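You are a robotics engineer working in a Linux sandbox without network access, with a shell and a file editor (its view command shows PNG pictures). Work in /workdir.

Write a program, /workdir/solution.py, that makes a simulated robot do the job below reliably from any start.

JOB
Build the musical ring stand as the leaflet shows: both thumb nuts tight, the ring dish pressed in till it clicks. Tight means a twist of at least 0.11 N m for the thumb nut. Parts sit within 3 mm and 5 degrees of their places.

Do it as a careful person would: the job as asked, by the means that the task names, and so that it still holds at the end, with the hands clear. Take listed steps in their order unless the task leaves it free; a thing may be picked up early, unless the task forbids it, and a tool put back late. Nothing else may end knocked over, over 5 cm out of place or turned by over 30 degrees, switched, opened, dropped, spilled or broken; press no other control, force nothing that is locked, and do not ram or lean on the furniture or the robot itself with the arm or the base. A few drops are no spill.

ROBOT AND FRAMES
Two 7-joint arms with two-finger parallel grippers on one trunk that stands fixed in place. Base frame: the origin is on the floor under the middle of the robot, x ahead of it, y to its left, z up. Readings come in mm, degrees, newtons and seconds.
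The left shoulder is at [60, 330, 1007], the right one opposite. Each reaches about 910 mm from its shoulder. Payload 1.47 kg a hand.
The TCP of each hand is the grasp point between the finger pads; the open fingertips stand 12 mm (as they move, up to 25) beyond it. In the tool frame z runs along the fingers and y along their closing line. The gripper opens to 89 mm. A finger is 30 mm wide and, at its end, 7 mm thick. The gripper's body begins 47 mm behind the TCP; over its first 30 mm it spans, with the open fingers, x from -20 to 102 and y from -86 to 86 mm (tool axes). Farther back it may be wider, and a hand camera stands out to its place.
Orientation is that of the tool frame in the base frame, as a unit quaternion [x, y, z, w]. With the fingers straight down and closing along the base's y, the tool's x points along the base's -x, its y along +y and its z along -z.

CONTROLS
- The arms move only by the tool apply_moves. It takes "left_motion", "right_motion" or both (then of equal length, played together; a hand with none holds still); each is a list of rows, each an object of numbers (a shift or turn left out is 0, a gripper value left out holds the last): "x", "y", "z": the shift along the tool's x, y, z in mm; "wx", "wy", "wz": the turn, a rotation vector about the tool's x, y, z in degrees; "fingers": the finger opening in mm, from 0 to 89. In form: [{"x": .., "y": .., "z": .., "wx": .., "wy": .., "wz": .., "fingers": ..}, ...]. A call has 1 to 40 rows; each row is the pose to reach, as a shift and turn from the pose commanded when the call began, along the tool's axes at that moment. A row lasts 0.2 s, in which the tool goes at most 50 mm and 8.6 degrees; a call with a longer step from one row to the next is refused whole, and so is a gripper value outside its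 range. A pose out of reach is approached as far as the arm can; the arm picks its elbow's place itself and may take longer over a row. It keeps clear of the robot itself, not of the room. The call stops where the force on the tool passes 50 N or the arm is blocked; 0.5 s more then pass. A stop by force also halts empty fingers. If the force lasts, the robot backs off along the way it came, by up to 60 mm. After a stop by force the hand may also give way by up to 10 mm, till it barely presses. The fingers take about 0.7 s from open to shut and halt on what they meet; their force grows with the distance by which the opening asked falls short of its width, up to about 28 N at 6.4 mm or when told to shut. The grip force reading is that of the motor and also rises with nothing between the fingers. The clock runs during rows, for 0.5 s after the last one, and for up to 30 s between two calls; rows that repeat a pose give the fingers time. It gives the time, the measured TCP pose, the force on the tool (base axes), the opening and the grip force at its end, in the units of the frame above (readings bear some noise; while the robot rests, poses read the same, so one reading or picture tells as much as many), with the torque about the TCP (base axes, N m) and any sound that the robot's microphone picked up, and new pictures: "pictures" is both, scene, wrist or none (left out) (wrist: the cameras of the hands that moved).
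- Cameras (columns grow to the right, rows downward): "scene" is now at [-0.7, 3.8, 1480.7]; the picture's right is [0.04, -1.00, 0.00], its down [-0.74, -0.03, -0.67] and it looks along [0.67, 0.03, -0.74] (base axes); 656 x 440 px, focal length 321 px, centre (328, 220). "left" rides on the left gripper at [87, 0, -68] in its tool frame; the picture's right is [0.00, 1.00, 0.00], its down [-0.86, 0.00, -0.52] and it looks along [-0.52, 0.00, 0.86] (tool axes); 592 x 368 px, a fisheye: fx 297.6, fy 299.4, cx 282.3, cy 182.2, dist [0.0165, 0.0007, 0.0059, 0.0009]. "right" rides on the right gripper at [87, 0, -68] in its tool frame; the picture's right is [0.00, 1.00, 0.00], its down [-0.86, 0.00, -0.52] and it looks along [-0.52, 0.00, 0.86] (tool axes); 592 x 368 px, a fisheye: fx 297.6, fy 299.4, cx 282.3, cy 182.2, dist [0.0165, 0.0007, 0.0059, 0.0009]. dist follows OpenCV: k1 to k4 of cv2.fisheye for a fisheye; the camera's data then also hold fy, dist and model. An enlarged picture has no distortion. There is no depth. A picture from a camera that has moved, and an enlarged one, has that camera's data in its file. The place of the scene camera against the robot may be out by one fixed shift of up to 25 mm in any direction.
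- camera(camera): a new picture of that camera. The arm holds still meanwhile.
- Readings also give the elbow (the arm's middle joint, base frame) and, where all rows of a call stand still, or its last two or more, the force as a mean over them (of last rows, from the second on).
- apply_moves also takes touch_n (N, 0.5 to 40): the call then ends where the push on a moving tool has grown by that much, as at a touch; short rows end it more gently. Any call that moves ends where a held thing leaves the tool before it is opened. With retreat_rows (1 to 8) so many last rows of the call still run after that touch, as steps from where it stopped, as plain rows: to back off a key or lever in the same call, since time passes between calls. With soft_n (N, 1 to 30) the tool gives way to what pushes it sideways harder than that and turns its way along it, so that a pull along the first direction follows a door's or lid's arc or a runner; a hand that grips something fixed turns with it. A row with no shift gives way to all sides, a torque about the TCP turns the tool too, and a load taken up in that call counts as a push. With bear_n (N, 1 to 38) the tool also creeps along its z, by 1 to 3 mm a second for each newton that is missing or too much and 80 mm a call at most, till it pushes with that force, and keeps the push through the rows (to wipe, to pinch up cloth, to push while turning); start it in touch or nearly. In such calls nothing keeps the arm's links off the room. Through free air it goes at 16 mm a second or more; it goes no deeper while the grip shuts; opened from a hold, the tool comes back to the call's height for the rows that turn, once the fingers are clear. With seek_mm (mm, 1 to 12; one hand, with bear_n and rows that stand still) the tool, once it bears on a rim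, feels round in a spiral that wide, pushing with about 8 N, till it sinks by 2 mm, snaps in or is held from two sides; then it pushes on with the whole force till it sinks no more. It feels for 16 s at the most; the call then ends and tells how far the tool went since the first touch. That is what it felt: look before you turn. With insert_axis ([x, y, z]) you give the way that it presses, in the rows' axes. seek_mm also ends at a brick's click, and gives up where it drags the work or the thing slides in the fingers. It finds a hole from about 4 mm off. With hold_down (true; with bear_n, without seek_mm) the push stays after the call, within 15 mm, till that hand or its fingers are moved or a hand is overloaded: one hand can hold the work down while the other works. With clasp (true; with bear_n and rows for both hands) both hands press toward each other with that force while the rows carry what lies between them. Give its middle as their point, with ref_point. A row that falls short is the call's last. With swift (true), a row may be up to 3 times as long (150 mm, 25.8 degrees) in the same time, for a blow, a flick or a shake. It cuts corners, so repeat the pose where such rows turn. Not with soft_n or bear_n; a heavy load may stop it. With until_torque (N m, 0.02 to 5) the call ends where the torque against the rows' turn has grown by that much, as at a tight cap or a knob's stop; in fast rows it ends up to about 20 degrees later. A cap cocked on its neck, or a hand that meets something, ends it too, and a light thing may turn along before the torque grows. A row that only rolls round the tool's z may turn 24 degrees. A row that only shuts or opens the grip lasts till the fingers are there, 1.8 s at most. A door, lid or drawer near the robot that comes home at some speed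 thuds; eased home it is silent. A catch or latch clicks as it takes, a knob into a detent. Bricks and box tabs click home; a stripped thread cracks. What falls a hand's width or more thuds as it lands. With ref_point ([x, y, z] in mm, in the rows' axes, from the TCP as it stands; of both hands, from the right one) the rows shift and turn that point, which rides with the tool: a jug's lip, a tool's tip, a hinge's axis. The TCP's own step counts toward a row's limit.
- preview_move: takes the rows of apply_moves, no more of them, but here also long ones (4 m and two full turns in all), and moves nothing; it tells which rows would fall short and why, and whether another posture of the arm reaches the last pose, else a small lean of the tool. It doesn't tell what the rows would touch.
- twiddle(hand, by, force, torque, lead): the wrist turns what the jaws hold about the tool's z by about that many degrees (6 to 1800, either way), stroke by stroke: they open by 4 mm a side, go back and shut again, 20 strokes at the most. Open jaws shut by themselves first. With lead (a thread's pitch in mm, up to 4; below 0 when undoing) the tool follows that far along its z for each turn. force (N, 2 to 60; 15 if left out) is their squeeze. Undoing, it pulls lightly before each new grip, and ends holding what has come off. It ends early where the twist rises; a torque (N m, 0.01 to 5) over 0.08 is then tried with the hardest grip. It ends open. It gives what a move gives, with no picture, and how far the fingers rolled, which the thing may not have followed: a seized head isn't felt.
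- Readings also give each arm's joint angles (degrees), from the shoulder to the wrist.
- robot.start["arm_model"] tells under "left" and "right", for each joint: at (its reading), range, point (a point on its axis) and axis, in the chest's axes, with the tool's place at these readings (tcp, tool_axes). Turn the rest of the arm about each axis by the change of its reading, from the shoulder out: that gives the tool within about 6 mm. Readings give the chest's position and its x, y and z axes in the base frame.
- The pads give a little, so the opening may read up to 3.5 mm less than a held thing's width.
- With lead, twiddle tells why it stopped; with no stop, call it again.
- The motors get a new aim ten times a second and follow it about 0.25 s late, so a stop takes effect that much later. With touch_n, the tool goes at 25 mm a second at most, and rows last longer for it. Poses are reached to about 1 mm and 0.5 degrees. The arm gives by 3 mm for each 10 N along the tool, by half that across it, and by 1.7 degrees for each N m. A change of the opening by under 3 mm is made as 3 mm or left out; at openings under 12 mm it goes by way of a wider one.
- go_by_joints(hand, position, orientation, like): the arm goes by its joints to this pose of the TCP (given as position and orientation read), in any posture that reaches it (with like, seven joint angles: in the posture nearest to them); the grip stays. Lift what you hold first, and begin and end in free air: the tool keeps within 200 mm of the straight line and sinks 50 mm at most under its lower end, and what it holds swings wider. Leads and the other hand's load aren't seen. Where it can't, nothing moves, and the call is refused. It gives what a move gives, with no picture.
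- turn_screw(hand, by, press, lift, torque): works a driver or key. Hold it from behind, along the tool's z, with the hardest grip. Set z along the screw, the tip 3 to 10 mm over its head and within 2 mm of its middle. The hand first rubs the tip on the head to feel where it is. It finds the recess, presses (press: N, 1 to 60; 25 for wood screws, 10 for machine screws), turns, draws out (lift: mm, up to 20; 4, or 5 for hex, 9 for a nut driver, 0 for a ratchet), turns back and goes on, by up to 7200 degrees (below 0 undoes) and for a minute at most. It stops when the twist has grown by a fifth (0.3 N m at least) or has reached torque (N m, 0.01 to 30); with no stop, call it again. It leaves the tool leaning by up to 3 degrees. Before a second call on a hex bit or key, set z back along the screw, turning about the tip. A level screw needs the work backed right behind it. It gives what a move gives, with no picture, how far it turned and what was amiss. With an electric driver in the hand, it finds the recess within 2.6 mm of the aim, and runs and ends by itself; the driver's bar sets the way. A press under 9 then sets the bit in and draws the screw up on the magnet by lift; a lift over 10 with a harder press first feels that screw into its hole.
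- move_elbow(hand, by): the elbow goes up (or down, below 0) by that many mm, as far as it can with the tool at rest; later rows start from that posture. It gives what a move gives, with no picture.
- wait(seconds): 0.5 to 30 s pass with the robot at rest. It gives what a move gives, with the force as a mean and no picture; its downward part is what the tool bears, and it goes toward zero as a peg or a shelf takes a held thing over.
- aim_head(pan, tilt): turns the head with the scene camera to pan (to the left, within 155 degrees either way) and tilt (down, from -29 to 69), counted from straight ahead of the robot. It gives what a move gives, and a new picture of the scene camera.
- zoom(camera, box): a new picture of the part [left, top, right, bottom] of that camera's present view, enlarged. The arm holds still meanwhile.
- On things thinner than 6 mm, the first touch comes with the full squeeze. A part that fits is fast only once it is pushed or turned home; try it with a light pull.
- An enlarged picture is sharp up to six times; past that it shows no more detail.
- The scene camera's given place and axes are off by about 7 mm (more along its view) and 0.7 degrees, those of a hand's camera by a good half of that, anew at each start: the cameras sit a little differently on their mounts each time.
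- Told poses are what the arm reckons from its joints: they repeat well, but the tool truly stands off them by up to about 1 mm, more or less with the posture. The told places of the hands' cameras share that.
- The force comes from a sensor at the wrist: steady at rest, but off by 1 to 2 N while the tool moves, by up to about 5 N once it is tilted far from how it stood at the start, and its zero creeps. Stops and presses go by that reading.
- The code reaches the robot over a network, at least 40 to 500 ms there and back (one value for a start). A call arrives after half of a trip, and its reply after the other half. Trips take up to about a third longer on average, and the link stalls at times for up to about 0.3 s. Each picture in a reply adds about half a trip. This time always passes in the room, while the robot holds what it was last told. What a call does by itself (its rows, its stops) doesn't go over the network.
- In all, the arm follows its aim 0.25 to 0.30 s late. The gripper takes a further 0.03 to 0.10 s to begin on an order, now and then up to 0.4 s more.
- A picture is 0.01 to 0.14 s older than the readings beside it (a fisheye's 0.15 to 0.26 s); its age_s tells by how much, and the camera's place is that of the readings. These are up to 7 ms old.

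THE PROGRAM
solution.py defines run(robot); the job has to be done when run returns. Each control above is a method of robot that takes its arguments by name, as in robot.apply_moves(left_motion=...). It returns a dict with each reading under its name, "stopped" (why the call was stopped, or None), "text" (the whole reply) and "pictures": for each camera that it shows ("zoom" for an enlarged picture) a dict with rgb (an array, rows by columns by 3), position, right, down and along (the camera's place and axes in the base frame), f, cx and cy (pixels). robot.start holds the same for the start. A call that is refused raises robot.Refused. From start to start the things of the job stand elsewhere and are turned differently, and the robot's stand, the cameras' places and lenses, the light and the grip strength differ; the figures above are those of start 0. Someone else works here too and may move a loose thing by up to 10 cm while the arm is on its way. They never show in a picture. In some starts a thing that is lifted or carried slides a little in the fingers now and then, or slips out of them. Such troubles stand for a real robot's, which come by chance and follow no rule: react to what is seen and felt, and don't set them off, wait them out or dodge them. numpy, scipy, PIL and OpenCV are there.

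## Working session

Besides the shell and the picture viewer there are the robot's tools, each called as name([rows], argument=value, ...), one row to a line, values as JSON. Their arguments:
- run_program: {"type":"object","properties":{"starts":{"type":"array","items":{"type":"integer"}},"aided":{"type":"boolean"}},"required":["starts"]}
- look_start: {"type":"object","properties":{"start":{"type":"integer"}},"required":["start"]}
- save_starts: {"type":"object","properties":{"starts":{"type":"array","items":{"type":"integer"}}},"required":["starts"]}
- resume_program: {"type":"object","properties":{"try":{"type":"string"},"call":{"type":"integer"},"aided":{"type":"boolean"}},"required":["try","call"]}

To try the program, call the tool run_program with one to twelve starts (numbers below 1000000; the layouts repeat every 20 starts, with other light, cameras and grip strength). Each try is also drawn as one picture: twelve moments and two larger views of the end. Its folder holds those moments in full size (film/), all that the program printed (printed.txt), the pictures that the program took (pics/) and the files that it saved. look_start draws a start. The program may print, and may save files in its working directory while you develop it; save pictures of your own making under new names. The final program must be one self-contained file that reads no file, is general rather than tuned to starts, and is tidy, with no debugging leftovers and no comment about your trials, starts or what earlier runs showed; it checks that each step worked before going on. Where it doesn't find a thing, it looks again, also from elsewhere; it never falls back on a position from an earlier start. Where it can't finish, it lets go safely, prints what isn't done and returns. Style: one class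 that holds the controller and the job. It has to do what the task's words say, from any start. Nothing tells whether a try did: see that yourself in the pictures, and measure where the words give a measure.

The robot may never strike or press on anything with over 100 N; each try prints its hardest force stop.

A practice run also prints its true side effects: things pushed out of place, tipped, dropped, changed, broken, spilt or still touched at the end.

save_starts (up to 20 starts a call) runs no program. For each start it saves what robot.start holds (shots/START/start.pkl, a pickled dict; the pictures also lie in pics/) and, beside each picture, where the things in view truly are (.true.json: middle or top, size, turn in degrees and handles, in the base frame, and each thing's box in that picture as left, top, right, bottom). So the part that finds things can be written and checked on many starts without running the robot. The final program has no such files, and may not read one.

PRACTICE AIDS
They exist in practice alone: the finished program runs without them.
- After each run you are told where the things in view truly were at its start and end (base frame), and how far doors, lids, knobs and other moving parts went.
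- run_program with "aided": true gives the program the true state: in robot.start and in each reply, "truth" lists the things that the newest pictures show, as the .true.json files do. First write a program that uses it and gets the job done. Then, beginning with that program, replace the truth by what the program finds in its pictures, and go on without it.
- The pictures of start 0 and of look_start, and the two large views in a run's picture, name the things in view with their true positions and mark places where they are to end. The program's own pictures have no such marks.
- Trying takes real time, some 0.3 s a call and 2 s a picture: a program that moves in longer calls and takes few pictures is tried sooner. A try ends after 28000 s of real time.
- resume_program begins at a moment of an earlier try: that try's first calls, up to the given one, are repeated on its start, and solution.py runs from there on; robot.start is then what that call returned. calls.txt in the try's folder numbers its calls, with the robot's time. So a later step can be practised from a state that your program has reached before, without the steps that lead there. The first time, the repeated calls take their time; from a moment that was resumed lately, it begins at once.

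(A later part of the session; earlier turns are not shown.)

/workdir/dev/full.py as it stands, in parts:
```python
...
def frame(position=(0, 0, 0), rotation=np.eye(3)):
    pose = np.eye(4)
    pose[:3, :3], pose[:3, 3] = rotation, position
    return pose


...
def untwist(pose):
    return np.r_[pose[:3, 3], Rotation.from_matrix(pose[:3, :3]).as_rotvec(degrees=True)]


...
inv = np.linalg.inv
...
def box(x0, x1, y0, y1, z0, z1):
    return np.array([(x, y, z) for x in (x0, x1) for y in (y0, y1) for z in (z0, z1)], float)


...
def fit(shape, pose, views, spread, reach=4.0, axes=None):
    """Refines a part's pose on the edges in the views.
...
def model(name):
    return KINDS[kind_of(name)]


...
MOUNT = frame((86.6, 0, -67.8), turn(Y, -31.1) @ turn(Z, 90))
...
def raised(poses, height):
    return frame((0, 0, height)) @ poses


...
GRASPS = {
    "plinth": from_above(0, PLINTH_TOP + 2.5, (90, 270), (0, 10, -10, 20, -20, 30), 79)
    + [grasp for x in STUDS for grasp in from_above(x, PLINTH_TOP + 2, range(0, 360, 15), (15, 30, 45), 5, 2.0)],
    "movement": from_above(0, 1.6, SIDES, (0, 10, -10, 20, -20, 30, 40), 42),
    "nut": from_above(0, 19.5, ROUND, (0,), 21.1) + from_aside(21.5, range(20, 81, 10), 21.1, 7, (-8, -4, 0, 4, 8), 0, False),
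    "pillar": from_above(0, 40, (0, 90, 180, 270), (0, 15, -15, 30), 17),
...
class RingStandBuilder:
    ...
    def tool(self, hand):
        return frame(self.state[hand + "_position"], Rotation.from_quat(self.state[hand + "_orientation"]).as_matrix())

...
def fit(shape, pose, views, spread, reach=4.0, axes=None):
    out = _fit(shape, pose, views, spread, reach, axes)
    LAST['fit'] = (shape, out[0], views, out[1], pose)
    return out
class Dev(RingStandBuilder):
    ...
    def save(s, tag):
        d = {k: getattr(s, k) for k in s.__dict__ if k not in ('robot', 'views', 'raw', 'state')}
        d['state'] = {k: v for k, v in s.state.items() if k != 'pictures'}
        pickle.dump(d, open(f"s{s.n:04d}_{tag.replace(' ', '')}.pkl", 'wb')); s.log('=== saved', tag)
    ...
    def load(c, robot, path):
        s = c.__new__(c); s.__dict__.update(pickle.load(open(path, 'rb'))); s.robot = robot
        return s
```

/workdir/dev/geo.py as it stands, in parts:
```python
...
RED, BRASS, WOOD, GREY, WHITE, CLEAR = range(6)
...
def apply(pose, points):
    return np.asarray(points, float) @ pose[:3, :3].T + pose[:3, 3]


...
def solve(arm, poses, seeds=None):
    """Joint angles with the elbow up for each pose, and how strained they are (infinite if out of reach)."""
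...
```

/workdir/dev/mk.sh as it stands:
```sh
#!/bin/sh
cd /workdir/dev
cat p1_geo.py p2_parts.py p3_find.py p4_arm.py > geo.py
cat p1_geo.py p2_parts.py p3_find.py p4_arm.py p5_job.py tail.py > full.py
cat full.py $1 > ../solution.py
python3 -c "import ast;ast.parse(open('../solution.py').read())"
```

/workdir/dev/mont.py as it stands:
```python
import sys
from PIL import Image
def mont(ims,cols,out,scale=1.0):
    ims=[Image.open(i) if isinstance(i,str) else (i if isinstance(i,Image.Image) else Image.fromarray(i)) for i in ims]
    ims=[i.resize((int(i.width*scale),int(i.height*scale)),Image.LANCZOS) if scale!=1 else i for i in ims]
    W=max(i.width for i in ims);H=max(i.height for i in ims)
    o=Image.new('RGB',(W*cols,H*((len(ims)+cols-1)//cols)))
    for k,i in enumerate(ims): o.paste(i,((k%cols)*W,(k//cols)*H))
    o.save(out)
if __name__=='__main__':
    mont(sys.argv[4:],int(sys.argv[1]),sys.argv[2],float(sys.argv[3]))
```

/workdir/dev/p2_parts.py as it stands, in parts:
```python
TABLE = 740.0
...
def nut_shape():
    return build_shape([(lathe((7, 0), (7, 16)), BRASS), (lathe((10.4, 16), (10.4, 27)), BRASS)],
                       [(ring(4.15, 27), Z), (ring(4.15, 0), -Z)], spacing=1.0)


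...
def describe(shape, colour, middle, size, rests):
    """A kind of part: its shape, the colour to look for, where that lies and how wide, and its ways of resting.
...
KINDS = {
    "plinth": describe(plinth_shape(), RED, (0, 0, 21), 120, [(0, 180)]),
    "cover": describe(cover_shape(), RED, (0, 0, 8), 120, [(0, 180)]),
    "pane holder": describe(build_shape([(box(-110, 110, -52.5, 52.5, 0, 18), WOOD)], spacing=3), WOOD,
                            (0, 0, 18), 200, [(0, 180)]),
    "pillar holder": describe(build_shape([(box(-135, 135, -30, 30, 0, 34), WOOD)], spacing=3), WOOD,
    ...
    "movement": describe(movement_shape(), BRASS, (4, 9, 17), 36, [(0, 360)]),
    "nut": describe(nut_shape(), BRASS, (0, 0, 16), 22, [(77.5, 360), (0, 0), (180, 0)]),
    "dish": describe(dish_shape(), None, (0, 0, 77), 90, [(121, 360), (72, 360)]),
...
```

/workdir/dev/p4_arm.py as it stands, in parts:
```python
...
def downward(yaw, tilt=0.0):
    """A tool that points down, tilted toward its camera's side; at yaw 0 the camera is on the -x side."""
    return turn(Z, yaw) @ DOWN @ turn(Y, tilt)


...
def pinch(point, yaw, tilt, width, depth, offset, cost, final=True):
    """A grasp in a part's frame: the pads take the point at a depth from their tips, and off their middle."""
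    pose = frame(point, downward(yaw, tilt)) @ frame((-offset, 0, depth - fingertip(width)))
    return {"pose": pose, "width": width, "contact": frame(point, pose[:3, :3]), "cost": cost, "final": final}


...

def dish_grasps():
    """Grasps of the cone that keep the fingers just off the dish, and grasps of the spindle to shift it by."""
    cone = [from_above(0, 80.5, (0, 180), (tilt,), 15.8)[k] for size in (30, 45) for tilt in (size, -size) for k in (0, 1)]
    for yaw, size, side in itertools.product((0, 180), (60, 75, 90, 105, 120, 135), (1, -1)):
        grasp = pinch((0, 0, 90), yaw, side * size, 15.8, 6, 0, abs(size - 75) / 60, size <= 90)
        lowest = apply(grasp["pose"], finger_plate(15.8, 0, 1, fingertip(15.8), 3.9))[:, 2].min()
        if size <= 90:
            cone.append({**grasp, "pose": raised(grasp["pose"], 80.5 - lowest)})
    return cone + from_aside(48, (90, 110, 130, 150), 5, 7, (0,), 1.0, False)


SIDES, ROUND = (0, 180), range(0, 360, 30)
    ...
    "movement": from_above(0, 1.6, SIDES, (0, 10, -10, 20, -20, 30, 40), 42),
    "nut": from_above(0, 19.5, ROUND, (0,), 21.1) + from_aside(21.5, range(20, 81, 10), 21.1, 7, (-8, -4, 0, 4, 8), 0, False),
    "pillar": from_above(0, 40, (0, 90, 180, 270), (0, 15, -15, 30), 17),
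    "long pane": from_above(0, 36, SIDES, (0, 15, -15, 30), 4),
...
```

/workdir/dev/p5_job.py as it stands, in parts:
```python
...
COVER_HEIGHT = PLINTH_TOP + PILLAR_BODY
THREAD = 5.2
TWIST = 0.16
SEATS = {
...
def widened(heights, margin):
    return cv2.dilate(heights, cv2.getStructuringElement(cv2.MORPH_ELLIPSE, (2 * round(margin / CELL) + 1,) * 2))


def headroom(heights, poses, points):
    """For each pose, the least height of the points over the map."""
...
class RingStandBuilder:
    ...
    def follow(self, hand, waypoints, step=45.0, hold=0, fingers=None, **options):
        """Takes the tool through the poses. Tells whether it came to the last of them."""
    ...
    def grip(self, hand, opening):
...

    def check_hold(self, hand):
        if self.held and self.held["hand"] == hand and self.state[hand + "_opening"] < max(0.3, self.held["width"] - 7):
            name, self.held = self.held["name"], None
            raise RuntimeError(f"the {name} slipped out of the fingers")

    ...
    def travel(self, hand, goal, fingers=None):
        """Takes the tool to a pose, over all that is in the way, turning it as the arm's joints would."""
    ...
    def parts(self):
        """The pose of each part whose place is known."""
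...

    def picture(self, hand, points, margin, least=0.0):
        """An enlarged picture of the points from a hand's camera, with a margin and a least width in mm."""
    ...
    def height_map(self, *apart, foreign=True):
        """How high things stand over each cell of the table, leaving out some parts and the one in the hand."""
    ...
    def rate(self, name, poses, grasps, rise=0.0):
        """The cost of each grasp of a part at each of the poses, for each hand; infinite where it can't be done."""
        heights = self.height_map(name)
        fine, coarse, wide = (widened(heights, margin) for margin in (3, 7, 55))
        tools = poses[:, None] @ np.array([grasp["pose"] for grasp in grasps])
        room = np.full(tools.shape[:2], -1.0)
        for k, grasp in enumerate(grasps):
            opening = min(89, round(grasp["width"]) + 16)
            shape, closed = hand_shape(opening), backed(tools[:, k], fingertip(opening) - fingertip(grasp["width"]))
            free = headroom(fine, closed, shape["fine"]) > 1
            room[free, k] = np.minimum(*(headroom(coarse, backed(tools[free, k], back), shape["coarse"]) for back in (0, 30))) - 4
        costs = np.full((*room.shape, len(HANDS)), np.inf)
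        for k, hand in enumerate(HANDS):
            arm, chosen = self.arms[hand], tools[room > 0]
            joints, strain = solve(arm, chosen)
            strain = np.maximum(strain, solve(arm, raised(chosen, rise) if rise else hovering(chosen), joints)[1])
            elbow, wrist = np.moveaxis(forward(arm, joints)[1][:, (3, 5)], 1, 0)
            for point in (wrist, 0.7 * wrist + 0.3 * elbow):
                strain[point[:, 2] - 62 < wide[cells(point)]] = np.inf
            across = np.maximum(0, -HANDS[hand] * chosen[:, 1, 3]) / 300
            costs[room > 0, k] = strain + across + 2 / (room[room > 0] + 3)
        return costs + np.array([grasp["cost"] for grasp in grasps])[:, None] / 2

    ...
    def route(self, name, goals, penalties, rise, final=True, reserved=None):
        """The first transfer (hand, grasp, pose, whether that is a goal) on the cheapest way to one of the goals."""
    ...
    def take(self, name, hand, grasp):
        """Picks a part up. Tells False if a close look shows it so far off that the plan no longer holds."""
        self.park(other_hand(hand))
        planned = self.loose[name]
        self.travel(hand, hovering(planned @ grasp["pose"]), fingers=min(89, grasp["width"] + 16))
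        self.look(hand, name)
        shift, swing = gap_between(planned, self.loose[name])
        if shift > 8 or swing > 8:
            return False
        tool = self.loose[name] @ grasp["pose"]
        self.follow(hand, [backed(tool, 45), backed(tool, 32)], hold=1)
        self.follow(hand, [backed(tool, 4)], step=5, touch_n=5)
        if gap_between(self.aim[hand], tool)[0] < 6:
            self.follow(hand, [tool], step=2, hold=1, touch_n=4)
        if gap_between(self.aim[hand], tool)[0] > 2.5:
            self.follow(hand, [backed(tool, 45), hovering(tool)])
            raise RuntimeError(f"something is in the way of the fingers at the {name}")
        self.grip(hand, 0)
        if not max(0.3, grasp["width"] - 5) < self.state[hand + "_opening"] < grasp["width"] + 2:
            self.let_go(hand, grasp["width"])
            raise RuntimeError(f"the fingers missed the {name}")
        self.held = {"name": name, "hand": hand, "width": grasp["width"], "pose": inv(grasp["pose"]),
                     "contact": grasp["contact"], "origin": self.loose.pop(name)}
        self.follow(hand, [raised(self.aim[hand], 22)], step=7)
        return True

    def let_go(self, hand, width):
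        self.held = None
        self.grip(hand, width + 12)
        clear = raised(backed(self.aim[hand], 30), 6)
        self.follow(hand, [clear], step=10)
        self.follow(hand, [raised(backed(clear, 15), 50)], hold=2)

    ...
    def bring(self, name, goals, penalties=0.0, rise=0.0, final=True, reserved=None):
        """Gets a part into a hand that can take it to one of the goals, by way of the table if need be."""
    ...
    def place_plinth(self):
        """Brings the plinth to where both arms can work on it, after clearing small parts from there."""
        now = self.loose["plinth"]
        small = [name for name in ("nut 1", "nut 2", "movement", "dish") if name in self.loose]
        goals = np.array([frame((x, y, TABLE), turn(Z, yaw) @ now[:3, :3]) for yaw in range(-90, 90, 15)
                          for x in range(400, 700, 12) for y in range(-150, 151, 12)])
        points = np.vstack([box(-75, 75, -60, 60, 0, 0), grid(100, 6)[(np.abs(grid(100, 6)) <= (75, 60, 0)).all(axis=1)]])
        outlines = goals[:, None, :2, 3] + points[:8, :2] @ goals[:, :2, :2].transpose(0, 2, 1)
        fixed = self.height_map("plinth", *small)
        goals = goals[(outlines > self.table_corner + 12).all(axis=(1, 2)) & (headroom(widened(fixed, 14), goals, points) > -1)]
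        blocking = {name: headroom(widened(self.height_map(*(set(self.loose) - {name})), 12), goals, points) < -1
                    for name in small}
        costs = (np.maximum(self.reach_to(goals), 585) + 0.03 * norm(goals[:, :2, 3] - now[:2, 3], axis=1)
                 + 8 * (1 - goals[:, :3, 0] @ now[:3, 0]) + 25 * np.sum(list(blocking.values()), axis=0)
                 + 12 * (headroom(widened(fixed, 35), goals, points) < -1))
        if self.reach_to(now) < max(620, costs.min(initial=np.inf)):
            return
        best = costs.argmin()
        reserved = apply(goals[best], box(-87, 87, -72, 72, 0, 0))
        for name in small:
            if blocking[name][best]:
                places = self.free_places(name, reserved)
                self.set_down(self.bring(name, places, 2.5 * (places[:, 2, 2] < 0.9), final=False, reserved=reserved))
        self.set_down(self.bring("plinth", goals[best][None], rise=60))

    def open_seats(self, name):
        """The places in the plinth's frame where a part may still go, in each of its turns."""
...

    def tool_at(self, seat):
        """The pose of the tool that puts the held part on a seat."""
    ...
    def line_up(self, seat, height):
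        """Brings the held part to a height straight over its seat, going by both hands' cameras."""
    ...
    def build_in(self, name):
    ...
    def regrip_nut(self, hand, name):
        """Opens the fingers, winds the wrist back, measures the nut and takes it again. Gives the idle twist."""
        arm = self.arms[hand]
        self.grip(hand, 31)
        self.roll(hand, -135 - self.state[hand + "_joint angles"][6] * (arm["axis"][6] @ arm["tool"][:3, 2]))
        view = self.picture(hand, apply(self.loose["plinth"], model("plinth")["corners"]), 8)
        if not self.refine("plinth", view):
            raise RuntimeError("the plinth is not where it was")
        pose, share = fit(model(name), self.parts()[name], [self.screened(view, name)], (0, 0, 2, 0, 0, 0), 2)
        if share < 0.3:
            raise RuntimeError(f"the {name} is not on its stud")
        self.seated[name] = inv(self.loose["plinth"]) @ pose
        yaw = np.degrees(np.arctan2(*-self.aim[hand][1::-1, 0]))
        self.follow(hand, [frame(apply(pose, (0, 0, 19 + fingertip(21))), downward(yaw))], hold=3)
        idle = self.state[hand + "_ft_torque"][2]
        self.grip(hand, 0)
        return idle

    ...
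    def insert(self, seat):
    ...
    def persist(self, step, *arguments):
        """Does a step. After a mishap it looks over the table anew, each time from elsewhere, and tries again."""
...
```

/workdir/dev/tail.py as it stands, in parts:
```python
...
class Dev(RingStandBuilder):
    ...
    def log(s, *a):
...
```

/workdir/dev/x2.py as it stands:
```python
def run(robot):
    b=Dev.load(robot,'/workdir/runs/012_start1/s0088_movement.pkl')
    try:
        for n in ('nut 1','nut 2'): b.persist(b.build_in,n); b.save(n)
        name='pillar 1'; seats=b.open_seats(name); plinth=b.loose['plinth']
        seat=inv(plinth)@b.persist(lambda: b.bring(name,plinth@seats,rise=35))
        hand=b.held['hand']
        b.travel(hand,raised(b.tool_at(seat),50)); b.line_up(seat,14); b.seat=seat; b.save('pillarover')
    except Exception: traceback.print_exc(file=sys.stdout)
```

resume_program(try="012_start1", call=88)

```text
start 1: the program ran to its end; ended at 721 s after 190 calls; force stops 0; side effects: none; picture: runs/017_start1/film.png
truly, at the start (base frame, mm): wooden plinth middle [524.0, 102.0, 757.0], turned 166.0 degrees; music movement middle [488.0, -180.0, 749.0], turned -155.0 degrees; pillar middle [645.0, -36.0, 803.0], turned -93.0 degrees; pillar middle [643.0, -82.0, 803.0], turned -93.0 degrees; pillar middle [640.0, -128.0, 803.0], turned -93.0 degrees; pillar middle [638.0, -174.0, 803.0], turned -93.0 degrees; long pane middle [454.0, 373.0, 774.0], turned -87.0 degrees; long pane middle [498.0, 375.0, 774.0], turned -87.0 degrees; short pane middle [480.0, 287.0, 774.0], turned 3.0 degrees; short pane middle [482.0, 247.0, 774.0], turned 3.0 degrees; wooden cover middle [704.0, 373.0, 751.0], turned -21.0 degrees; thumb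 nut middle [493.0, -12.0, 750.0], turned 32.0 degrees; thumb nut middle [538.0, -99.0, 750.0], turned -77.0 degrees; ring dish middle [717.0, 58.0, 773.0], turned -74.0 degrees; pane holder middle [478.0, 329.0, 749.0], turned -87.0 degrees
truly, at the end (base frame, mm): wooden plinth middle [468.0, 77.0, 757.0], turned 178.0 degrees; music movement middle [468.0, 77.0, 770.0], turned 177.0 degrees; pillar middle [645.0, -36.0, 803.0], turned -93.0 degrees; pillar middle [643.0, -82.0, 803.0], turned -93.0 degrees; pillar middle [640.0, -128.0, 803.0], turned -93.0 degrees; pillar middle [638.0, -174.0, 803.0], turned -93.0 degrees; long pane middle [454.0, 373.0, 774.0], turned -87.0 degrees; long pane middle [498.0, 375.0, 774.0], turned -87.0 degrees; short pane middle [480.0, 287.0, 774.0], turned 3.0 degrees; short pane middle [482.0, 247.0, 774.0], turned 3.0 degrees; wooden cover middle [704.0, 373.0, 751.0], turned -21.0 degrees; thumb nut middle [493.0, -12.0, 750.0], turned 32.0 degrees; thumb nut middle [505.0, 75.0, 778.0], turned 155.0 degrees; ring dish middle [717.0, 58.0, 773.0], turned -74.0 degrees; pane holder middle [478.0, 329.0, 749.0], turned -87.0 degrees; pillar holder middle [639.0, -146.0, 757.0], turned -93.0 degrees
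-0.2 ] aim-cam [-0.09  0.36  0.63  0.08 -0.19  0.2 ]
[119 266s]   gauge nut 1 share 0.68 plinth 0.80 [-0.63 -1.15 -0.35  0.11] inhand [ 0.01  0.02 -0.12  0.22 -0.02 -0.34] aim-cam [-0.56 -0.09  0.25  0.07  0.08 -0.03]
[122 271s]   lower 0.4 [0.0, 0.1, 0.1]
 z30.0 z29.5 z28.9 z28.2 z27.7 z27.1 z26.5 z25.8 z25.2 z25.3 T0.07/F4 T0.04/F4 T0.09/F4 T0.08/F4 T0.07/F3 T0.08/F3 T0.12/F5 T0.09/F4 T0.12/F4 T0.14/F4 T0.16/F4[207 404s]   inspect nut 1 0.85 [-0.08 -0.09 -0.15 -0.73  0.1   0.11]
[207 404s] === saved nut 1
[207 404s] route nut 2 None
Trouble: found no way to handle the nut 2.
[218 435s] survey [ 364. -316.] {'plinth': [468.0, 76.0], 'cover': [705.0, 373.0], 'pane holder': [479.0, 329.0], 'pillar holder': [640.0, -147.0], 'nut 2': [504.0, -5.0], 'dish': [679.0, 89.0]}
[218 435s] route nut 2 None
Trouble: found no way to handle the nut 2.
[230 494s] survey [ 364. -316.] {'plinth': [468.0, 77.0], 'cover': [705.0, 373.0], 'pane holder': [479.0, 329.0], 'pillar holder': [640.0, -147.0], 'nut 2': [505.0, -6.0], 'dish': [679.0, 89.0]}
[230 494s] route nut 2 None
Trouble: found no way to handle the nut 2.
[242 553s] survey [ 364. -316.] {'plinth': [468.0, 76.0], 'cover': [705.0, 373.0], 'pane holder': [479.0, 329.0], 'pillar holder': [640.0, -147.0], 'nut 2': [504.0, -5.0], 'dish': [679.0, 89.0]}
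[242 553s] route nut 2 None
Trouble: found no way to handle the nut 2.
[254 610s] survey [ 364. -316.] {'plinth': [468.0, 77.0], 'cover': [705.0, 373.0], 'pane holder': [479.0, 329.0], 'pillar holder': [640.0, -146.0], 'nut 2': [505.0, -6.0], 'dish': [679.0, 90.0]}
[254 610s] route nut 2 None
Trouble: found no way to handle the nut 2.
[266 668s] survey [ 435.18 -316.  ] {'plinth': [469.0, 77.0], 'cover': [705.0, 373.0], 'pane holder': [479.0, 329.0], 'pillar holder': [640.0, -146.0], 'nut 2': [505.0, -6.0], 'dish': [679.0, 89.0]}
[266 668s] route nut 2 None
Trouble: found no way to handle the nut 2.
[278 720s] survey [ 364. -316.] {'plinth': [468.0, 76.0], 'cover': [705.0, 373.0], 'pane holder': [479.0, 329.0], 'pillar holder': [640.0, -147.0], 'nut 2': [504.0, -5.0], 'dish': [679.0, 89.0]}
[278 720s] route nut 2 None
Trouble: found no way to handle the nut 2.
Traceback (most recent call last):
  File "solution.py", line 1357, in run
    for n in ('nut 1','nut 2'): b.persist(b.build_in,n); b.save(n)
                                ~~~~~~~~~^^^^^^^^^^^^^^
  File "solution.py", line 1257, in persist
    raise RuntimeError("too many mishaps")
RuntimeError: too many mishaps
```

```bash
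cd /workdir/dev && python3 - <<'E'
s=open('p5_job.py').read()
s=s.replace('''opening = min(89, round(grasp["width"]) + 16)''','''opening = min(89, round(grasp["width"]) + GAPE)''')
s=s.replace('''fingers=min(89, grasp["width"] + 16))''','''fingers=min(89, grasp["width"] + GAPE))''')
s=s.replace("self.grip(hand, width + 12)","self.grip(hand, width + GAPE)").replace("self.grip(hand, 31)","self.grip(hand, 21 + GAPE)")
s=s.replace("THREAD = 5.2\n","GAPE = 11\nTHREAD = 5.2\n")
s=s.replace('''headroom(widened(self.height_map(*(set(self.loose) - {name})), 12), goals, points) < -1''','''headroom(widened(self.height_map(*(set(self.loose) - {name})), 36), goals, points) < -1''')
s=s.replace('''25 * np.sum(list(blocking.values()), axis=0)''','''sum(blocked * (5 if "nut" in name else 25) for name, blocked in blocking.items())''')
s=s.replace("box(-87, 87, -72, 72, 0, 0)","box(-100, 100, -85, 85, 0, 0)")
open('p5_job.py','w').write(s)
open('x2.py','w').write('''def run(robot):
    b=Dev.load(robot,'/workdir/runs/017_start1/s0207_nut1.pkl')
    try:
        for n in ('nut 2',): b.build_in(n); b.save(n)
        name='pillar 1'; seats=b.open_seats(name); plinth=b.loose['plinth']
        seat=inv(plinth)@b.persist(lambda: b.bring(name,plinth@seats,rise=35))
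        hand=b.held['hand']
        b.travel(hand,raised(b.tool_at(seat),50)); b.line_up(seat,14); b.seat=seat; b.save('pillarover')
    except Exception: traceback.print_exc(file=sys.stdout)
''')
E
sh mk.sh x2.py; cat > /tmp/c2.py <<'E'
import sys; sys.path.insert(0,'/workdir/dev')
from full import *
b=Dev.load(None,'/workdir/runs/017_start1/s0207_nut1.pkl')
name='nut 2'; print(np.isfinite(b.rate(name,b.loose[name][None],GRASPS['nut'])).sum())
b.route(name,b.loose['plinth']@b.open_seats(name),0,25)
E
python3 /tmp/c2.py
```

```text
0
[207 404s] route nut 2 None
```

```bash
cd /workdir/dev && python3 - <<'E'
s=open('p4_arm.py').read()
s=s.replace('''def dish_grasps():''','''def for_shifting(kind, yaws, width, offsets):
    """Grasps straight down on a part that lies in its first way of resting, good only for putting it elsewhere."""
    back = inv(KINDS[kind]["rests"][0][0])
    grasps = [pinch((0, 0, TABLE + 7), yaw, 0, width, 5, offset, 2.0, False) for yaw in yaws for offset in offsets]
    return [{**grasp, "pose": back @ grasp["pose"], "contact": back @ grasp["contact"]} for grasp in grasps]


def dish_grasps():''')
s=s.replace('''(-8, -4, 0, 4, 8), 0, False),''','''(-8, -4, 0, 4, 8), 0, False)
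    + for_shifting("nut", (90, 270), 28, (-8, 0, 8)),''')
open('p4_arm.py','w').write(s)
s=open('p2_parts.py').read()
s=s.replace('describe(nut_shape(), BRASS, (0, 0, 16)','describe(nut_shape(), BRASS, (0, 0, 13.5)')
open('p2_parts.py','w').write(s)
E
sh mk.sh x2.py; python3 /tmp/c2.py
```

```text
0
[207 404s] route nut 2 None
```

resume_program(try="017_start1", call=207)

```text
start 1: the program ran to its end; ended at 406 s after 0 calls; force stops 0; side effects: none; picture: runs/018_start1/film.png
truly, at the start (base frame, mm): wooden plinth middle [524.0, 102.0, 757.0], turned 166.0 degrees; music movement middle [488.0, -180.0, 749.0], turned -155.0 degrees; pillar middle [645.0, -36.0, 803.0], turned -93.0 degrees; pillar middle [643.0, -82.0, 803.0], turned -93.0 degrees; pillar middle [640.0, -128.0, 803.0], turned -93.0 degrees; pillar middle [638.0, -174.0, 803.0], turned -93.0 degrees; long pane middle [454.0, 373.0, 774.0], turned -87.0 degrees; long pane middle [498.0, 375.0, 774.0], turned -87.0 degrees; short pane middle [480.0, 287.0, 774.0], turned 3.0 degrees; short pane middle [482.0, 247.0, 774.0], turned 3.0 degrees; wooden cover middle [704.0, 373.0, 751.0], turned -21.0 degrees; thumb nut middle [493.0, -12.0, 750.0], turned 32.0 degrees; thumb nut middle [538.0, -99.0, 750.0], turned -77.0 degrees; ring dish middle [717.0, 58.0, 773.0], turned -74.0 degrees; pane holder middle [478.0, 329.0, 749.0], turned -87.0 degrees
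truly, at the end (base frame, mm): wooden plinth middle [468.0, 76.0, 757.0], turned 177.0 degrees; music movement middle [468.0, 77.0, 770.0], turned 177.0 degrees; pillar middle [645.0, -36.0, 803.0], turned -93.0 degrees; pillar middle [643.0, -82.0, 803.0], turned -93.0 degrees; pillar middle [640.0, -128.0, 803.0], turned -93.0 degrees; pillar middle [638.0, -174.0, 803.0], turned -93.0 degrees; long pane middle [454.0, 373.0, 774.0], turned -87.0 degrees; long pane middle [498.0, 375.0, 774.0], turned -87.0 degrees; short pane middle [480.0, 287.0, 774.0], turned 3.0 degrees; short pane middle [482.0, 247.0, 774.0], turned 3.0 degrees; wooden cover middle [704.0, 373.0, 751.0], turned -21.0 degrees; thumb nut middle [493.0, -12.0, 750.0], turned 32.0 degrees; thumb nut middle [505.0, 75.0, 778.0], turned 156.0 degrees; ring dish middle [717.0, 58.0, 773.0], turned -74.0 degrees; pillar holder middle [639.0, -146.0, 757.0], turned -93.0 degrees; pane holder middle [478.0, 329.0, 749.0], turned -87.0 degrees
[207 404s] route nut 2 None
Traceback (most recent call last):
  File "solution.py", line 1366, in run
    for n in ('nut 2',): b.build_in(n); b.save(n)
                         ~~~~~~~~~~^^^
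  File "solution.py", line 1172, in build_in
    seat = inv(plinth) @ self.bring(name, plinth @ seats, rise=entry + 25)
                         ~~~~~~~~~~^^^^^^^^^^^^^^^^^^^^^^^^^^^^^^^^^^^^^^^
  File "solution.py", line 1111, in bring
    raise RuntimeError(f"found no way to handle the {name}")
RuntimeError: found no way to handle the nut 2
```

```bash
cd /workdir/dev && python3 - <<'E'
s=open('p4_arm.py').read()
a=s.index("def for_shifting"); b=s.index("def dish_grasps")
s=s[:a]+'''def for_shifting(kind, yaws, offsets):
    """Grasps straight down on a part that lies in its first way of resting, good only for putting it elsewhere."""
    rest, grasps = KINDS[kind]["rests"][0][0], []
    for yaw, offset in itertools.product(yaws, offsets):
        across = downward(yaw)[:, 1]
        spread = apply(rest, KINDS[kind]["corners"]) @ across
        middle = across * (spread.max() + spread.min()) / 2 + (0, 0, TABLE + 7)
        grasp = pinch(middle, yaw, 0, np.ptp(spread), 5, offset, 3.0 + abs(offset) / 10, False)
        grasps.append({**grasp, "pose": inv(rest) @ grasp["pose"], "contact": inv(rest) @ grasp["contact"]})
    return grasps


'''+s[b:]
s=s.replace('''for_shifting("nut", (90, 270), 28, (-8, 0, 8))''','''for_shifting("nut", ROUND, (-11, 0, 11))''')
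open('p4_arm.py','w').write(s)
s=open('p5_job.py').read()
s=s.replace('''        if not max(0.3, grasp["width"] - 5) < self.state[hand + "_opening"] < grasp["width"] + 2:''','''        if not 0.5 * grasp["width"] < self.state[hand + "_opening"] + 1 < grasp["width"] + 4:''')
s=s.replace('''self.state[hand + "_opening"] < max(0.3, self.held["width"] - 7):''','''self.state[hand + "_opening"] + 1 < 0.5 * self.held["width"]:''')
open('p5_job.py','w').write(s)
E
sh mk.sh x2.py; python3 /tmp/c2.py
```

```text
12
[207 404s] route nut 2 left pick [492. -12. 767. -88.  -0.] place [616. 209. 767. -30.   0.] w 32.11429466760106 False 10.4s
```

resume_program(try="017_start1", call=207)

```text
start 1: the program ran to its end; ended at 679 s after 164 calls; force stops 0; side effects: mb post0 is still touched; picture: runs/019_start1/film.png
truly, at the start (base frame, mm): wooden plinth middle [524.0, 102.0, 757.0], turned 166.0 degrees; music movement middle [488.0, -180.0, 749.0], turned -155.0 degrees; pillar middle [645.0, -36.0, 803.0], turned -93.0 degrees; pillar middle [643.0, -82.0, 803.0], turned -93.0 degrees; pillar middle [640.0, -128.0, 803.0], turned -93.0 degrees; pillar middle [638.0, -174.0, 803.0], turned -93.0 degrees; long pane middle [454.0, 373.0, 774.0], turned -87.0 degrees; long pane middle [498.0, 375.0, 774.0], turned -87.0 degrees; short pane middle [480.0, 287.0, 774.0], turned 3.0 degrees; short pane middle [482.0, 247.0, 774.0], turned 3.0 degrees; wooden cover middle [704.0, 373.0, 751.0], turned -21.0 degrees; thumb nut middle [493.0, -12.0, 750.0], turned 32.0 degrees; thumb nut middle [538.0, -99.0, 750.0], turned -77.0 degrees; ring dish middle [717.0, 58.0, 773.0], turned -74.0 degrees; pane holder middle [478.0, 329.0, 749.0],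 turned -87.0 degrees
truly, at the end (base frame, mm): wooden plinth middle [468.0, 77.0, 757.0], turned 177.0 degrees; music movement middle [468.0, 77.0, 770.0], turned 177.0 degrees; pillar middle [524.0, 29.0, 802.0], turned -93.0 degrees; pillar middle [643.0, -82.0, 803.0], turned -93.0 degrees; pillar middle [640.0, -128.0, 803.0], turned -93.0 degrees; pillar middle [638.0, -174.0, 803.0], turned -93.0 degrees; long pane middle [454.0, 373.0, 774.0], turned -87.0 degrees; long pane middle [498.0, 375.0, 774.0], turned -87.0 degrees; short pane middle [480.0, 287.0, 774.0], turned 3.0 degrees; short pane middle [482.0, 247.0, 774.0], turned 3.0 degrees; wooden cover middle [704.0, 373.0, 751.0], turned -21.0 degrees; thumb nut middle [431.0, 79.0, 778.0], turned 170.0 degrees; thumb nut middle [505.0, 75.0, 778.0], turned 156.0 degrees; ring dish middle [717.0, 58.0, 773.0], turned -74.0 degrees; pillar holder middle [639.0, -146.0, 757.0], turned -93.0 degrees; pane holder middle [478.0, 329.0, 749.0], turned -87.0 degrees
[207 404s] route nut 2 left pick [492. -12. 767. -88.  -0.] place [616. 209. 767. -30.   0.] w 32.11429466760106 False 10.0s
[210 424s]   look nut 2 True 0.75 [1.85 0.25]
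[214 430s]   grip 31.2 27.7 [0.3, -0.3, 0.2] [ 0.13 -1.7   0.08]
[218 439s]   lower -0.6 [0.4, -0.4, 0.1]
[222 443s]   look nut 2 True 0.28 [2.55 7.46]
[222 443s] route nut 2 left pick [610. 199. 769. -97. -27.] place [664. 170. 770.  -0.  50.] w 21.1 False 8.5s
[224 456s]   look nut 2 True 0.67 [1.69 0.48]
[228 462s]   grip 19.6 28.5 [0.5, -0.2, 0.2] [-0.14 -0.39 -0.35]
[233 473s]   lower 2.7 [0.1, -0.1, 0.6]
[237 477s]   look nut 2 True 0.82 [0.87 1.16]
[237 477s] route nut 2 left pick [680. 169. 784.   1.   0.] place [431.  78. 813.  -2.   0.] w 21.1 True 0.5s
[239 481s]   look nut 2 True 0.76 [0.42 0.02]
[243 487s]   grip 19.9 27.9 [0.0, -0.2, 0.1] [-0.35 -0.44 -0.35]
[247 492s]   gauge nut 2 share 0.76 plinth 0.95 [ 0.24 -1.82  0.31  0.13] inhand [ 0.09  0.03 -0.39  0.4   0.2  -0.17] aim-cam [-0.67 -0.46  0.84  0.06  0.19  0.4 ]
[250 494s]   gauge nut 2 share 0.68 plinth 0.97 [ 0.11 -1.38  0.05  0.1 ] inhand [-0.09 -0.04  0.02  0.02 -0.44 -0.2 ] aim-cam [-1.07 -0.77  0.98 -0.17  0.06  0.27]
[253 499s]   lower 0.5 [-0.3, -0.2, 0.2]
 z30.2 z29.6 z28.9 z28.3 z27.7 z27.2 z26.6 z25.9 z25.3 z25.5 T0.04/F6 T0.05/F6 T0.06/F7 T0.07/F7 T0.09/F7 T0.09/F7 T0.10/F7 T0.09/F6 T0.10/F7 T0.08/F6 T0.08/F4 T0.08/F4 T0.07/F5 T0.06/F5 T0.05/F5 T0.03/F5 T0.00/F5 T-0.04/F5 T-0.01/F5 T0.08/F5 T0.12/F5 T0.12/F3 T0.15/F3 T0.15/F3 T0.16/F3[352 649s]   inspect nut 2 0.87 [-0.37 -0.1  -0.38 -0.57 -0.14  0.43]
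[352 649s] === saved nut 2
[352 649s] route pillar 1 right pick [646. -36. 829.  87.   0.] place [524.  31. 814.  87.   0.] w 17 True 0.3s
[356 662s]   look pillar 1 True 0.90 [1.47 0.66]
[360 668s]   grip 17.3 27.4 [0.0, -0.4, 0.8] [-0.84  0.74  0.05]
[364 672s]   gauge pillar 1 share 0.75 plinth 0.87 [-0.58  0.34  1.31 -0.05] inhand [ 0.05 -0.08  0.84  0.25 -0.52  0.32] aim-cam [-0.42  0.72 -0.1  -0.14  0.    0.1 ]
[367 674s]   gauge pillar 1 share 0.79 plinth 0.94 [-0.34  0.96  2.46 -0.01] inhand [ 2.23  0.09 -2.02 -0.28 -0.38 -0.34] aim-cam [-0.48  0.19  0.32 -0.19  0.13  0.41]
[370 677s]   gauge pillar 1 share 0.77 plinth 0.97 [-0.18  0.55  2.37  0.  ] inhand [ 0.01 -0.   -0.   -0.06 -0.08 -0.02] aim-cam [-0.72  0.37 -0.94 -0.31  0.22  0.09]
[371 679s] === saved pillarover
```

```bash
cd /workdir/runs/019_start1; python3 ../../dev/mont.py 1 /tmp/m.png 1.0 o0364* o0370*
```

```text
(no output)
```

View /tmp/m.png

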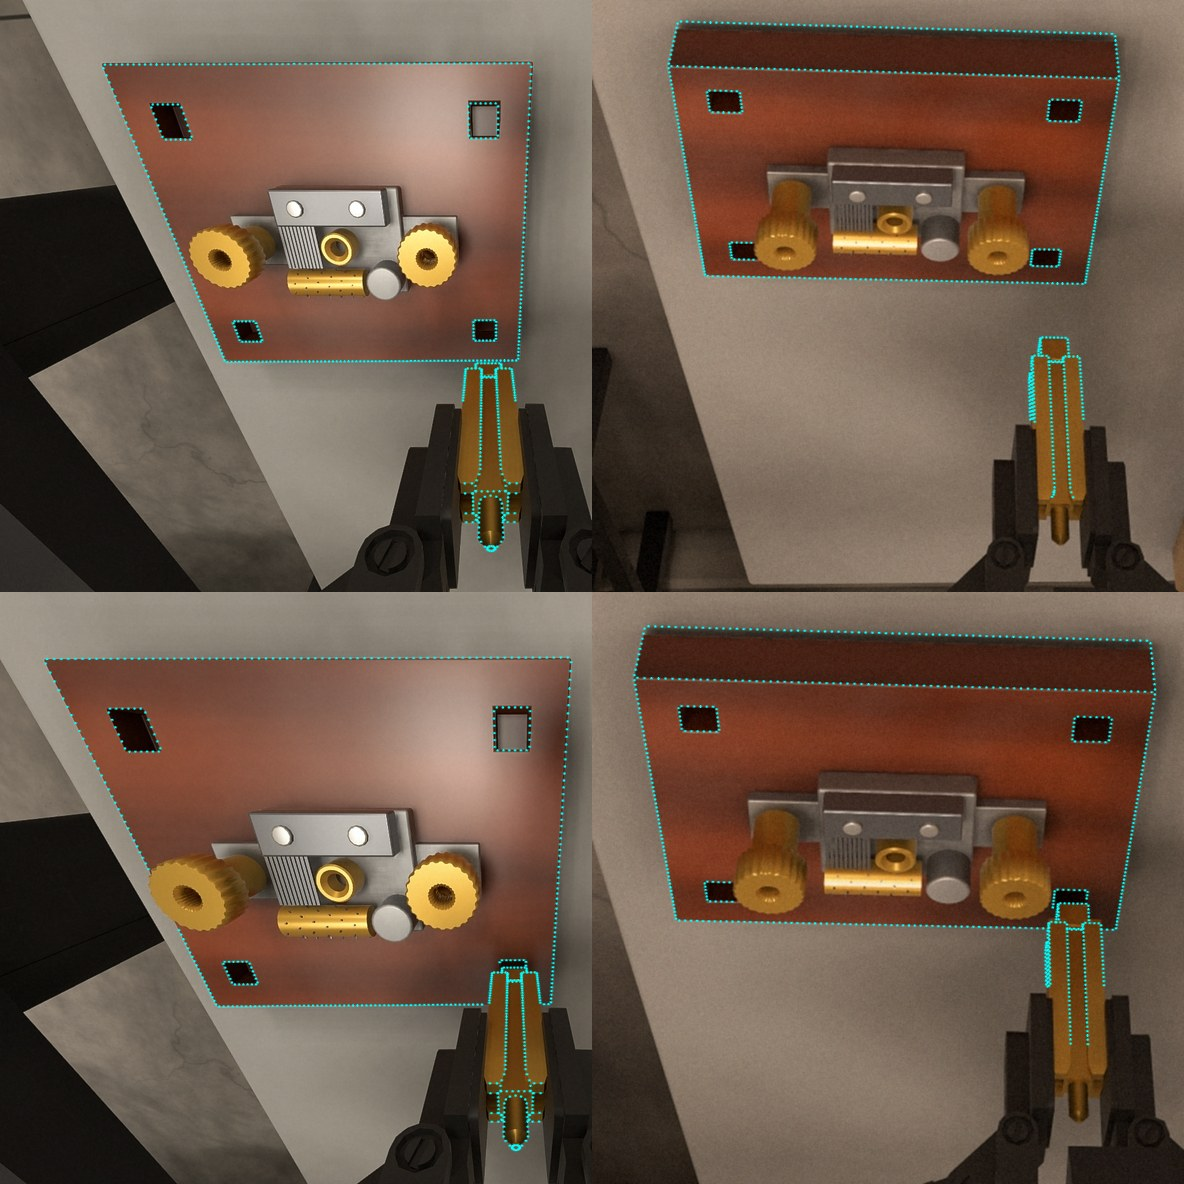

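```bash
cd /workdir/dev && cat > /tmp/c3.py <<'E'
import sys,json,glob; sys.path.insert(0,'/workdir/dev')
from full import *
from PIL import Image
b=Dev.load(None,'/workdir/runs/019_start1/s0371_pillarover.pkl')
cals=pickle.load(open('cals.pkl','rb')); print({k:(untwist(v) if not isinstance(v,dict) else {h:untwist(np.array(w)) for h,w in v.items()}) for k,v in cals.items()})
def load(f,hand):
    j=json.load(open(f)); rgb=np.array(Image.open(f[:-4]+'png').convert('RGB'))
    told=frame(j['position'],Rotation.from_matrix(np.transpose([j['right'],j['down'],j['along']])).as_matrix()); tool=told@inv(MOUNT)
    return dict(camera=tool@b.mounts[hand],f=j['f'],centre=np.array([j['cx'],j['cy']])-0.5,image=cv2.GaussianBlur(rgb.astype(np.float32),(0,0),0.8),screens=[],tool=tool)
fs=sorted(glob.glob('/workdir/runs/019_start1/pics/*zoom.json'))
for f,h in list(zip(fs[-6:],['left','right']*3))+[(fs[-9],'right'),(fs[-8],'left'),(fs[-11],'left'),(fs[-14],'left')]:
    v=load(f,h); p=b.loose['plinth'].copy(); p[2,3]=740
    v['screens']=[(model(n),p@s,1.5) for n,s in b.seated.items()]
    q,sh=fit(model('plinth'),p,[v],(3,3,5,0,0,2),4); q2,sh2=fit(model('plinth'),q,[v],(3,3,5,2,2,2),2)
    print(h,v['camera'][:3,3],v['camera'][:3,2],q[:3,3],round(sh,2),'|',q2[:3,3],np.degrees(q2[:2,2]),round(sh2,2))
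E
python3 /tmp/c3.py
```

```text
{1: {'right': array([-0.89,  3.11,  6.76,  0.05,  0.11,  0.21]), 'left': array([ 2.45,  0.39, -2.27,  0.49,  0.21,  0.19])}, 2: {'right': array([ 0.02,  1.19,  1.19,  0.07, -0.06,  0.11]), 'left': array([-3.1 , -1.14,  5.76, -0.3 , -0.  , -0.09])}, 17: {'right': array([-2.  , -0.22,  1.2 , -0.13, -0.18,  0.05]), 'left': array([ 0.99, -0.16, -2.98,  0.19,  0.18,  0.08])}}
left [ 502.73  471.29 1073.6 ] [ 0.   -0.71 -0.7 ] [467.94  76.86 737.9 ] 0.99 | [467.95  76.96 737.96] [-0.02 -0.06] 0.99
right [528.   110.88 928.59] [-0.02 -0.51 -0.86] [468.06  77.57 740.08] 0.96 | [468.06  77.58 740.15] [-0.13 -0.03] 0.96
left [ 502.73  471.29 1073.6 ] [ 0.   -0.71 -0.7 ] [467.76  76.53 737.59] 0.94 | [467.78  76.63 737.65] [-0.03 -0.06] 0.94
right [526.22 110.42 894.92] [-0.02 -0.5  -0.86] [467.53  77.52 740.19] 0.89 | [467.54  77.53 740.23] [-0.05 -0.09] 0.89
left [ 502.73  471.29 1073.6 ] [ 0.   -0.71 -0.7 ] [467.84  76.85 737.84] 0.93 | [467.85  76.97 737.91] [-0.02 -0.06] 0.93
right [526.51 107.65 895.68] [-0.02 -0.5  -0.87] [467.73  77.48 740.37] 0.9 | [467.73  77.48 740.38] [-0.01 -0.04] 0.9
right [ 500.22 -464.99 1070.75] [ 0.    0.72 -0.69] [468.44  78.86 738.13] 0.92 | [468.42  79.08 738.02] [-0.02 -0.04] 0.92
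left [481.   149.51 976.16] [-0.28 -0.42 -0.86] [468.1   76.84 738.55] 0.91 | [468.02  77.   738.9 ] [-0.09 -0.49] 0.91
left [418.68 165.1  875.96] [ 0.08 -0.51 -0.86] [467.25  77.17 738.99] 0.78 | [467.24  77.22 739.  ] [-0.01 -0.13] 0.79
left [417.77 164.61 877.87] [ 0.09 -0.5  -0.86] [467.21  76.91 739.04] 0.8 | [467.21  76.93 739.04] [-0.01 -0.14] 0.79
```

```bash
cd /workdir/dev && cat > x2.py <<'E'
def run(robot):
    b=Dev.load(robot,'/workdir/runs/019_start1/s0371_pillarover.pkl'); h='right'; o='left'
    try:
        P=b.parts()['pillar 1']
        sc=robot.start['pictures'].get('scene')
        r=robot.aim_head(pan=8,tilt=56); sc=r['pictures']['scene']; print({k:v for k,v in sc.items() if k!='rgb'})
        c=(P[:3,3]-sc['position'])@np.transpose([sc['right'],sc['down'],sc['along']]); u=c[:2]/c[2]*sc['f']+(sc['cx'],sc['cy'])
        r=robot.zoom(camera='scene',box=[int(u[0]-55),int(u[1]-37),int(u[0]+55),int(u[1]+37)]); z=r['pictures']['zoom']; print(z['rgb'].shape,z['f'])
        b.follow(h,[raised(b.aim[h],110)],hold=2); P=b.parts()['pillar 1']; log=[]
        for yaw,tilt in ((-90,85),(-50,85),(-90,110)):
            R=downward(yaw+180,tilt); cam=P[:3,3]+(0,0,20)-210*(R@MOUNT[:3,2]); 
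            if tilt>100: cam[2]=max(cam[2],860)
            T=frame(cam-R@MOUNT[:3,3],R); print(T[:3,3],solve(b.arms[o],T[None]))
            if T[2,3]<800: continue
            b.travel(o,T); v=b.picture(o,apply(P,model('pillar')['corners']),5); log.append(v)
        log.append(b.picture(h,apply(P,model('pillar')['corners']),5))
        pickle.dump(([{k:v[k] for k in ('camera','f','centre','image','rgb','tool','hand')} for v in log],P),open('pv.pkl','wb'))
    except Exception: traceback.print_exc(file=sys.stdout)
E
sh mk.sh x2.py
```

```text
(no output)
```

resume_program(try="019_start1", call=371)

```text
start 1: the program ran to its end; ended at 702 s after 12 calls; force stops 0; side effects: mb post0 is still touched; mb pane2 is still touched; picture: runs/020_start1/film.png
truly, at the start (base frame, mm): wooden plinth middle [524.0, 102.0, 757.0], turned 166.0 degrees; music movement middle [488.0, -180.0, 749.0], turned -155.0 degrees; pillar middle [645.0, -36.0, 803.0], turned -93.0 degrees; pillar middle [643.0, -82.0, 803.0], turned -93.0 degrees; pillar middle [640.0, -128.0, 803.0], turned -93.0 degrees; pillar middle [638.0, -174.0, 803.0], turned -93.0 degrees; long pane middle [454.0, 373.0, 774.0], turned -87.0 degrees; long pane middle [498.0, 375.0, 774.0], turned -87.0 degrees; short pane middle [480.0, 287.0, 774.0], turned 3.0 degrees; short pane middle [482.0, 247.0, 774.0], turned 3.0 degrees; wooden cover middle [704.0, 373.0, 751.0], turned -21.0 degrees; thumb nut middle [493.0, -12.0, 750.0], turned 32.0 degrees; thumb nut middle [538.0, -99.0, 750.0], turned -77.0 degrees; ring dish middle [717.0, 58.0, 773.0], turned -74.0 degrees; pane holder middle [478.0, 329.0, 749.0], turned -87.0 degrees
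truly, at the end (base frame, mm): wooden plinth middle [467.0, 77.0, 757.0], turned 177.0 degrees; music movement middle [468.0, 77.0, 770.0], turned 177.0 degrees; pillar middle [523.0, 29.0, 912.0], turned -94.0 degrees; pillar middle [643.0, -82.0, 803.0], turned -93.0 degrees; pillar middle [640.0, -128.0, 803.0], turned -93.0 degrees; pillar middle [638.0, -174.0, 803.0], turned -93.0 degrees; long pane middle [451.0, 373.0, 774.0], turned -86.0 degrees; long pane middle [493.0, 376.0, 774.0], turned -86.0 degrees; short pane middle [480.0, 291.0, 775.0], turned 3.0 degrees; short pane middle [482.0, 248.0, 774.0], turned 4.0 degrees; wooden cover middle [704.0, 373.0, 751.0], turned -21.0 degrees; thumb nut middle [430.0, 78.0, 778.0], turned 170.0 degrees; thumb nut middle [504.0, 75.0, 778.0], turned 156.0 degrees; ring dish middle [717.0, 58.0, 773.0], turned -74.0 degrees; pane holder middle [476.0, 329.0, 749.0], turned -86.0 degrees; pillar holder middle [639.0, -146.0, 757.0], turned -93.0 degrees
{'position': array([ -13.2,   12.6, 1467. ]), 'right': array([ 0.14, -0.99,  0.  ]), 'down': array([-0.82, -0.12, -0.56]), 'along': array([ 0.56,  0.08, -0.83]), 'f': 274.2, 'cx': 328.0, 'cy': 220.0, 'age_s': 0.054}
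(440, 656, 3) 1630.7
[523.38 141.21 926.83] (array([[  -6.89,   24.39,   -0.09,  121.68,   81.45,   89.76, -146.36]]), array([0.27]))
[452.88 115.55 926.83] (array([[  12.58,   -6.44,   -1.35,  162.84,  137.32,   66.9 , -164.3 ]]), array([1.44]))
[523.38 144.27 877.52] (array([[  -9.1 ,   49.37,   -0.08,  111.44,   88.25,  111.91, -159.54]]), array([0.55]))
```

```bash
cd /workdir; python3 dev/mont.py 3 /tmp/m.png 0.9 runs/020_start1/pics/*zoom.png
```

```text
(no output)
```

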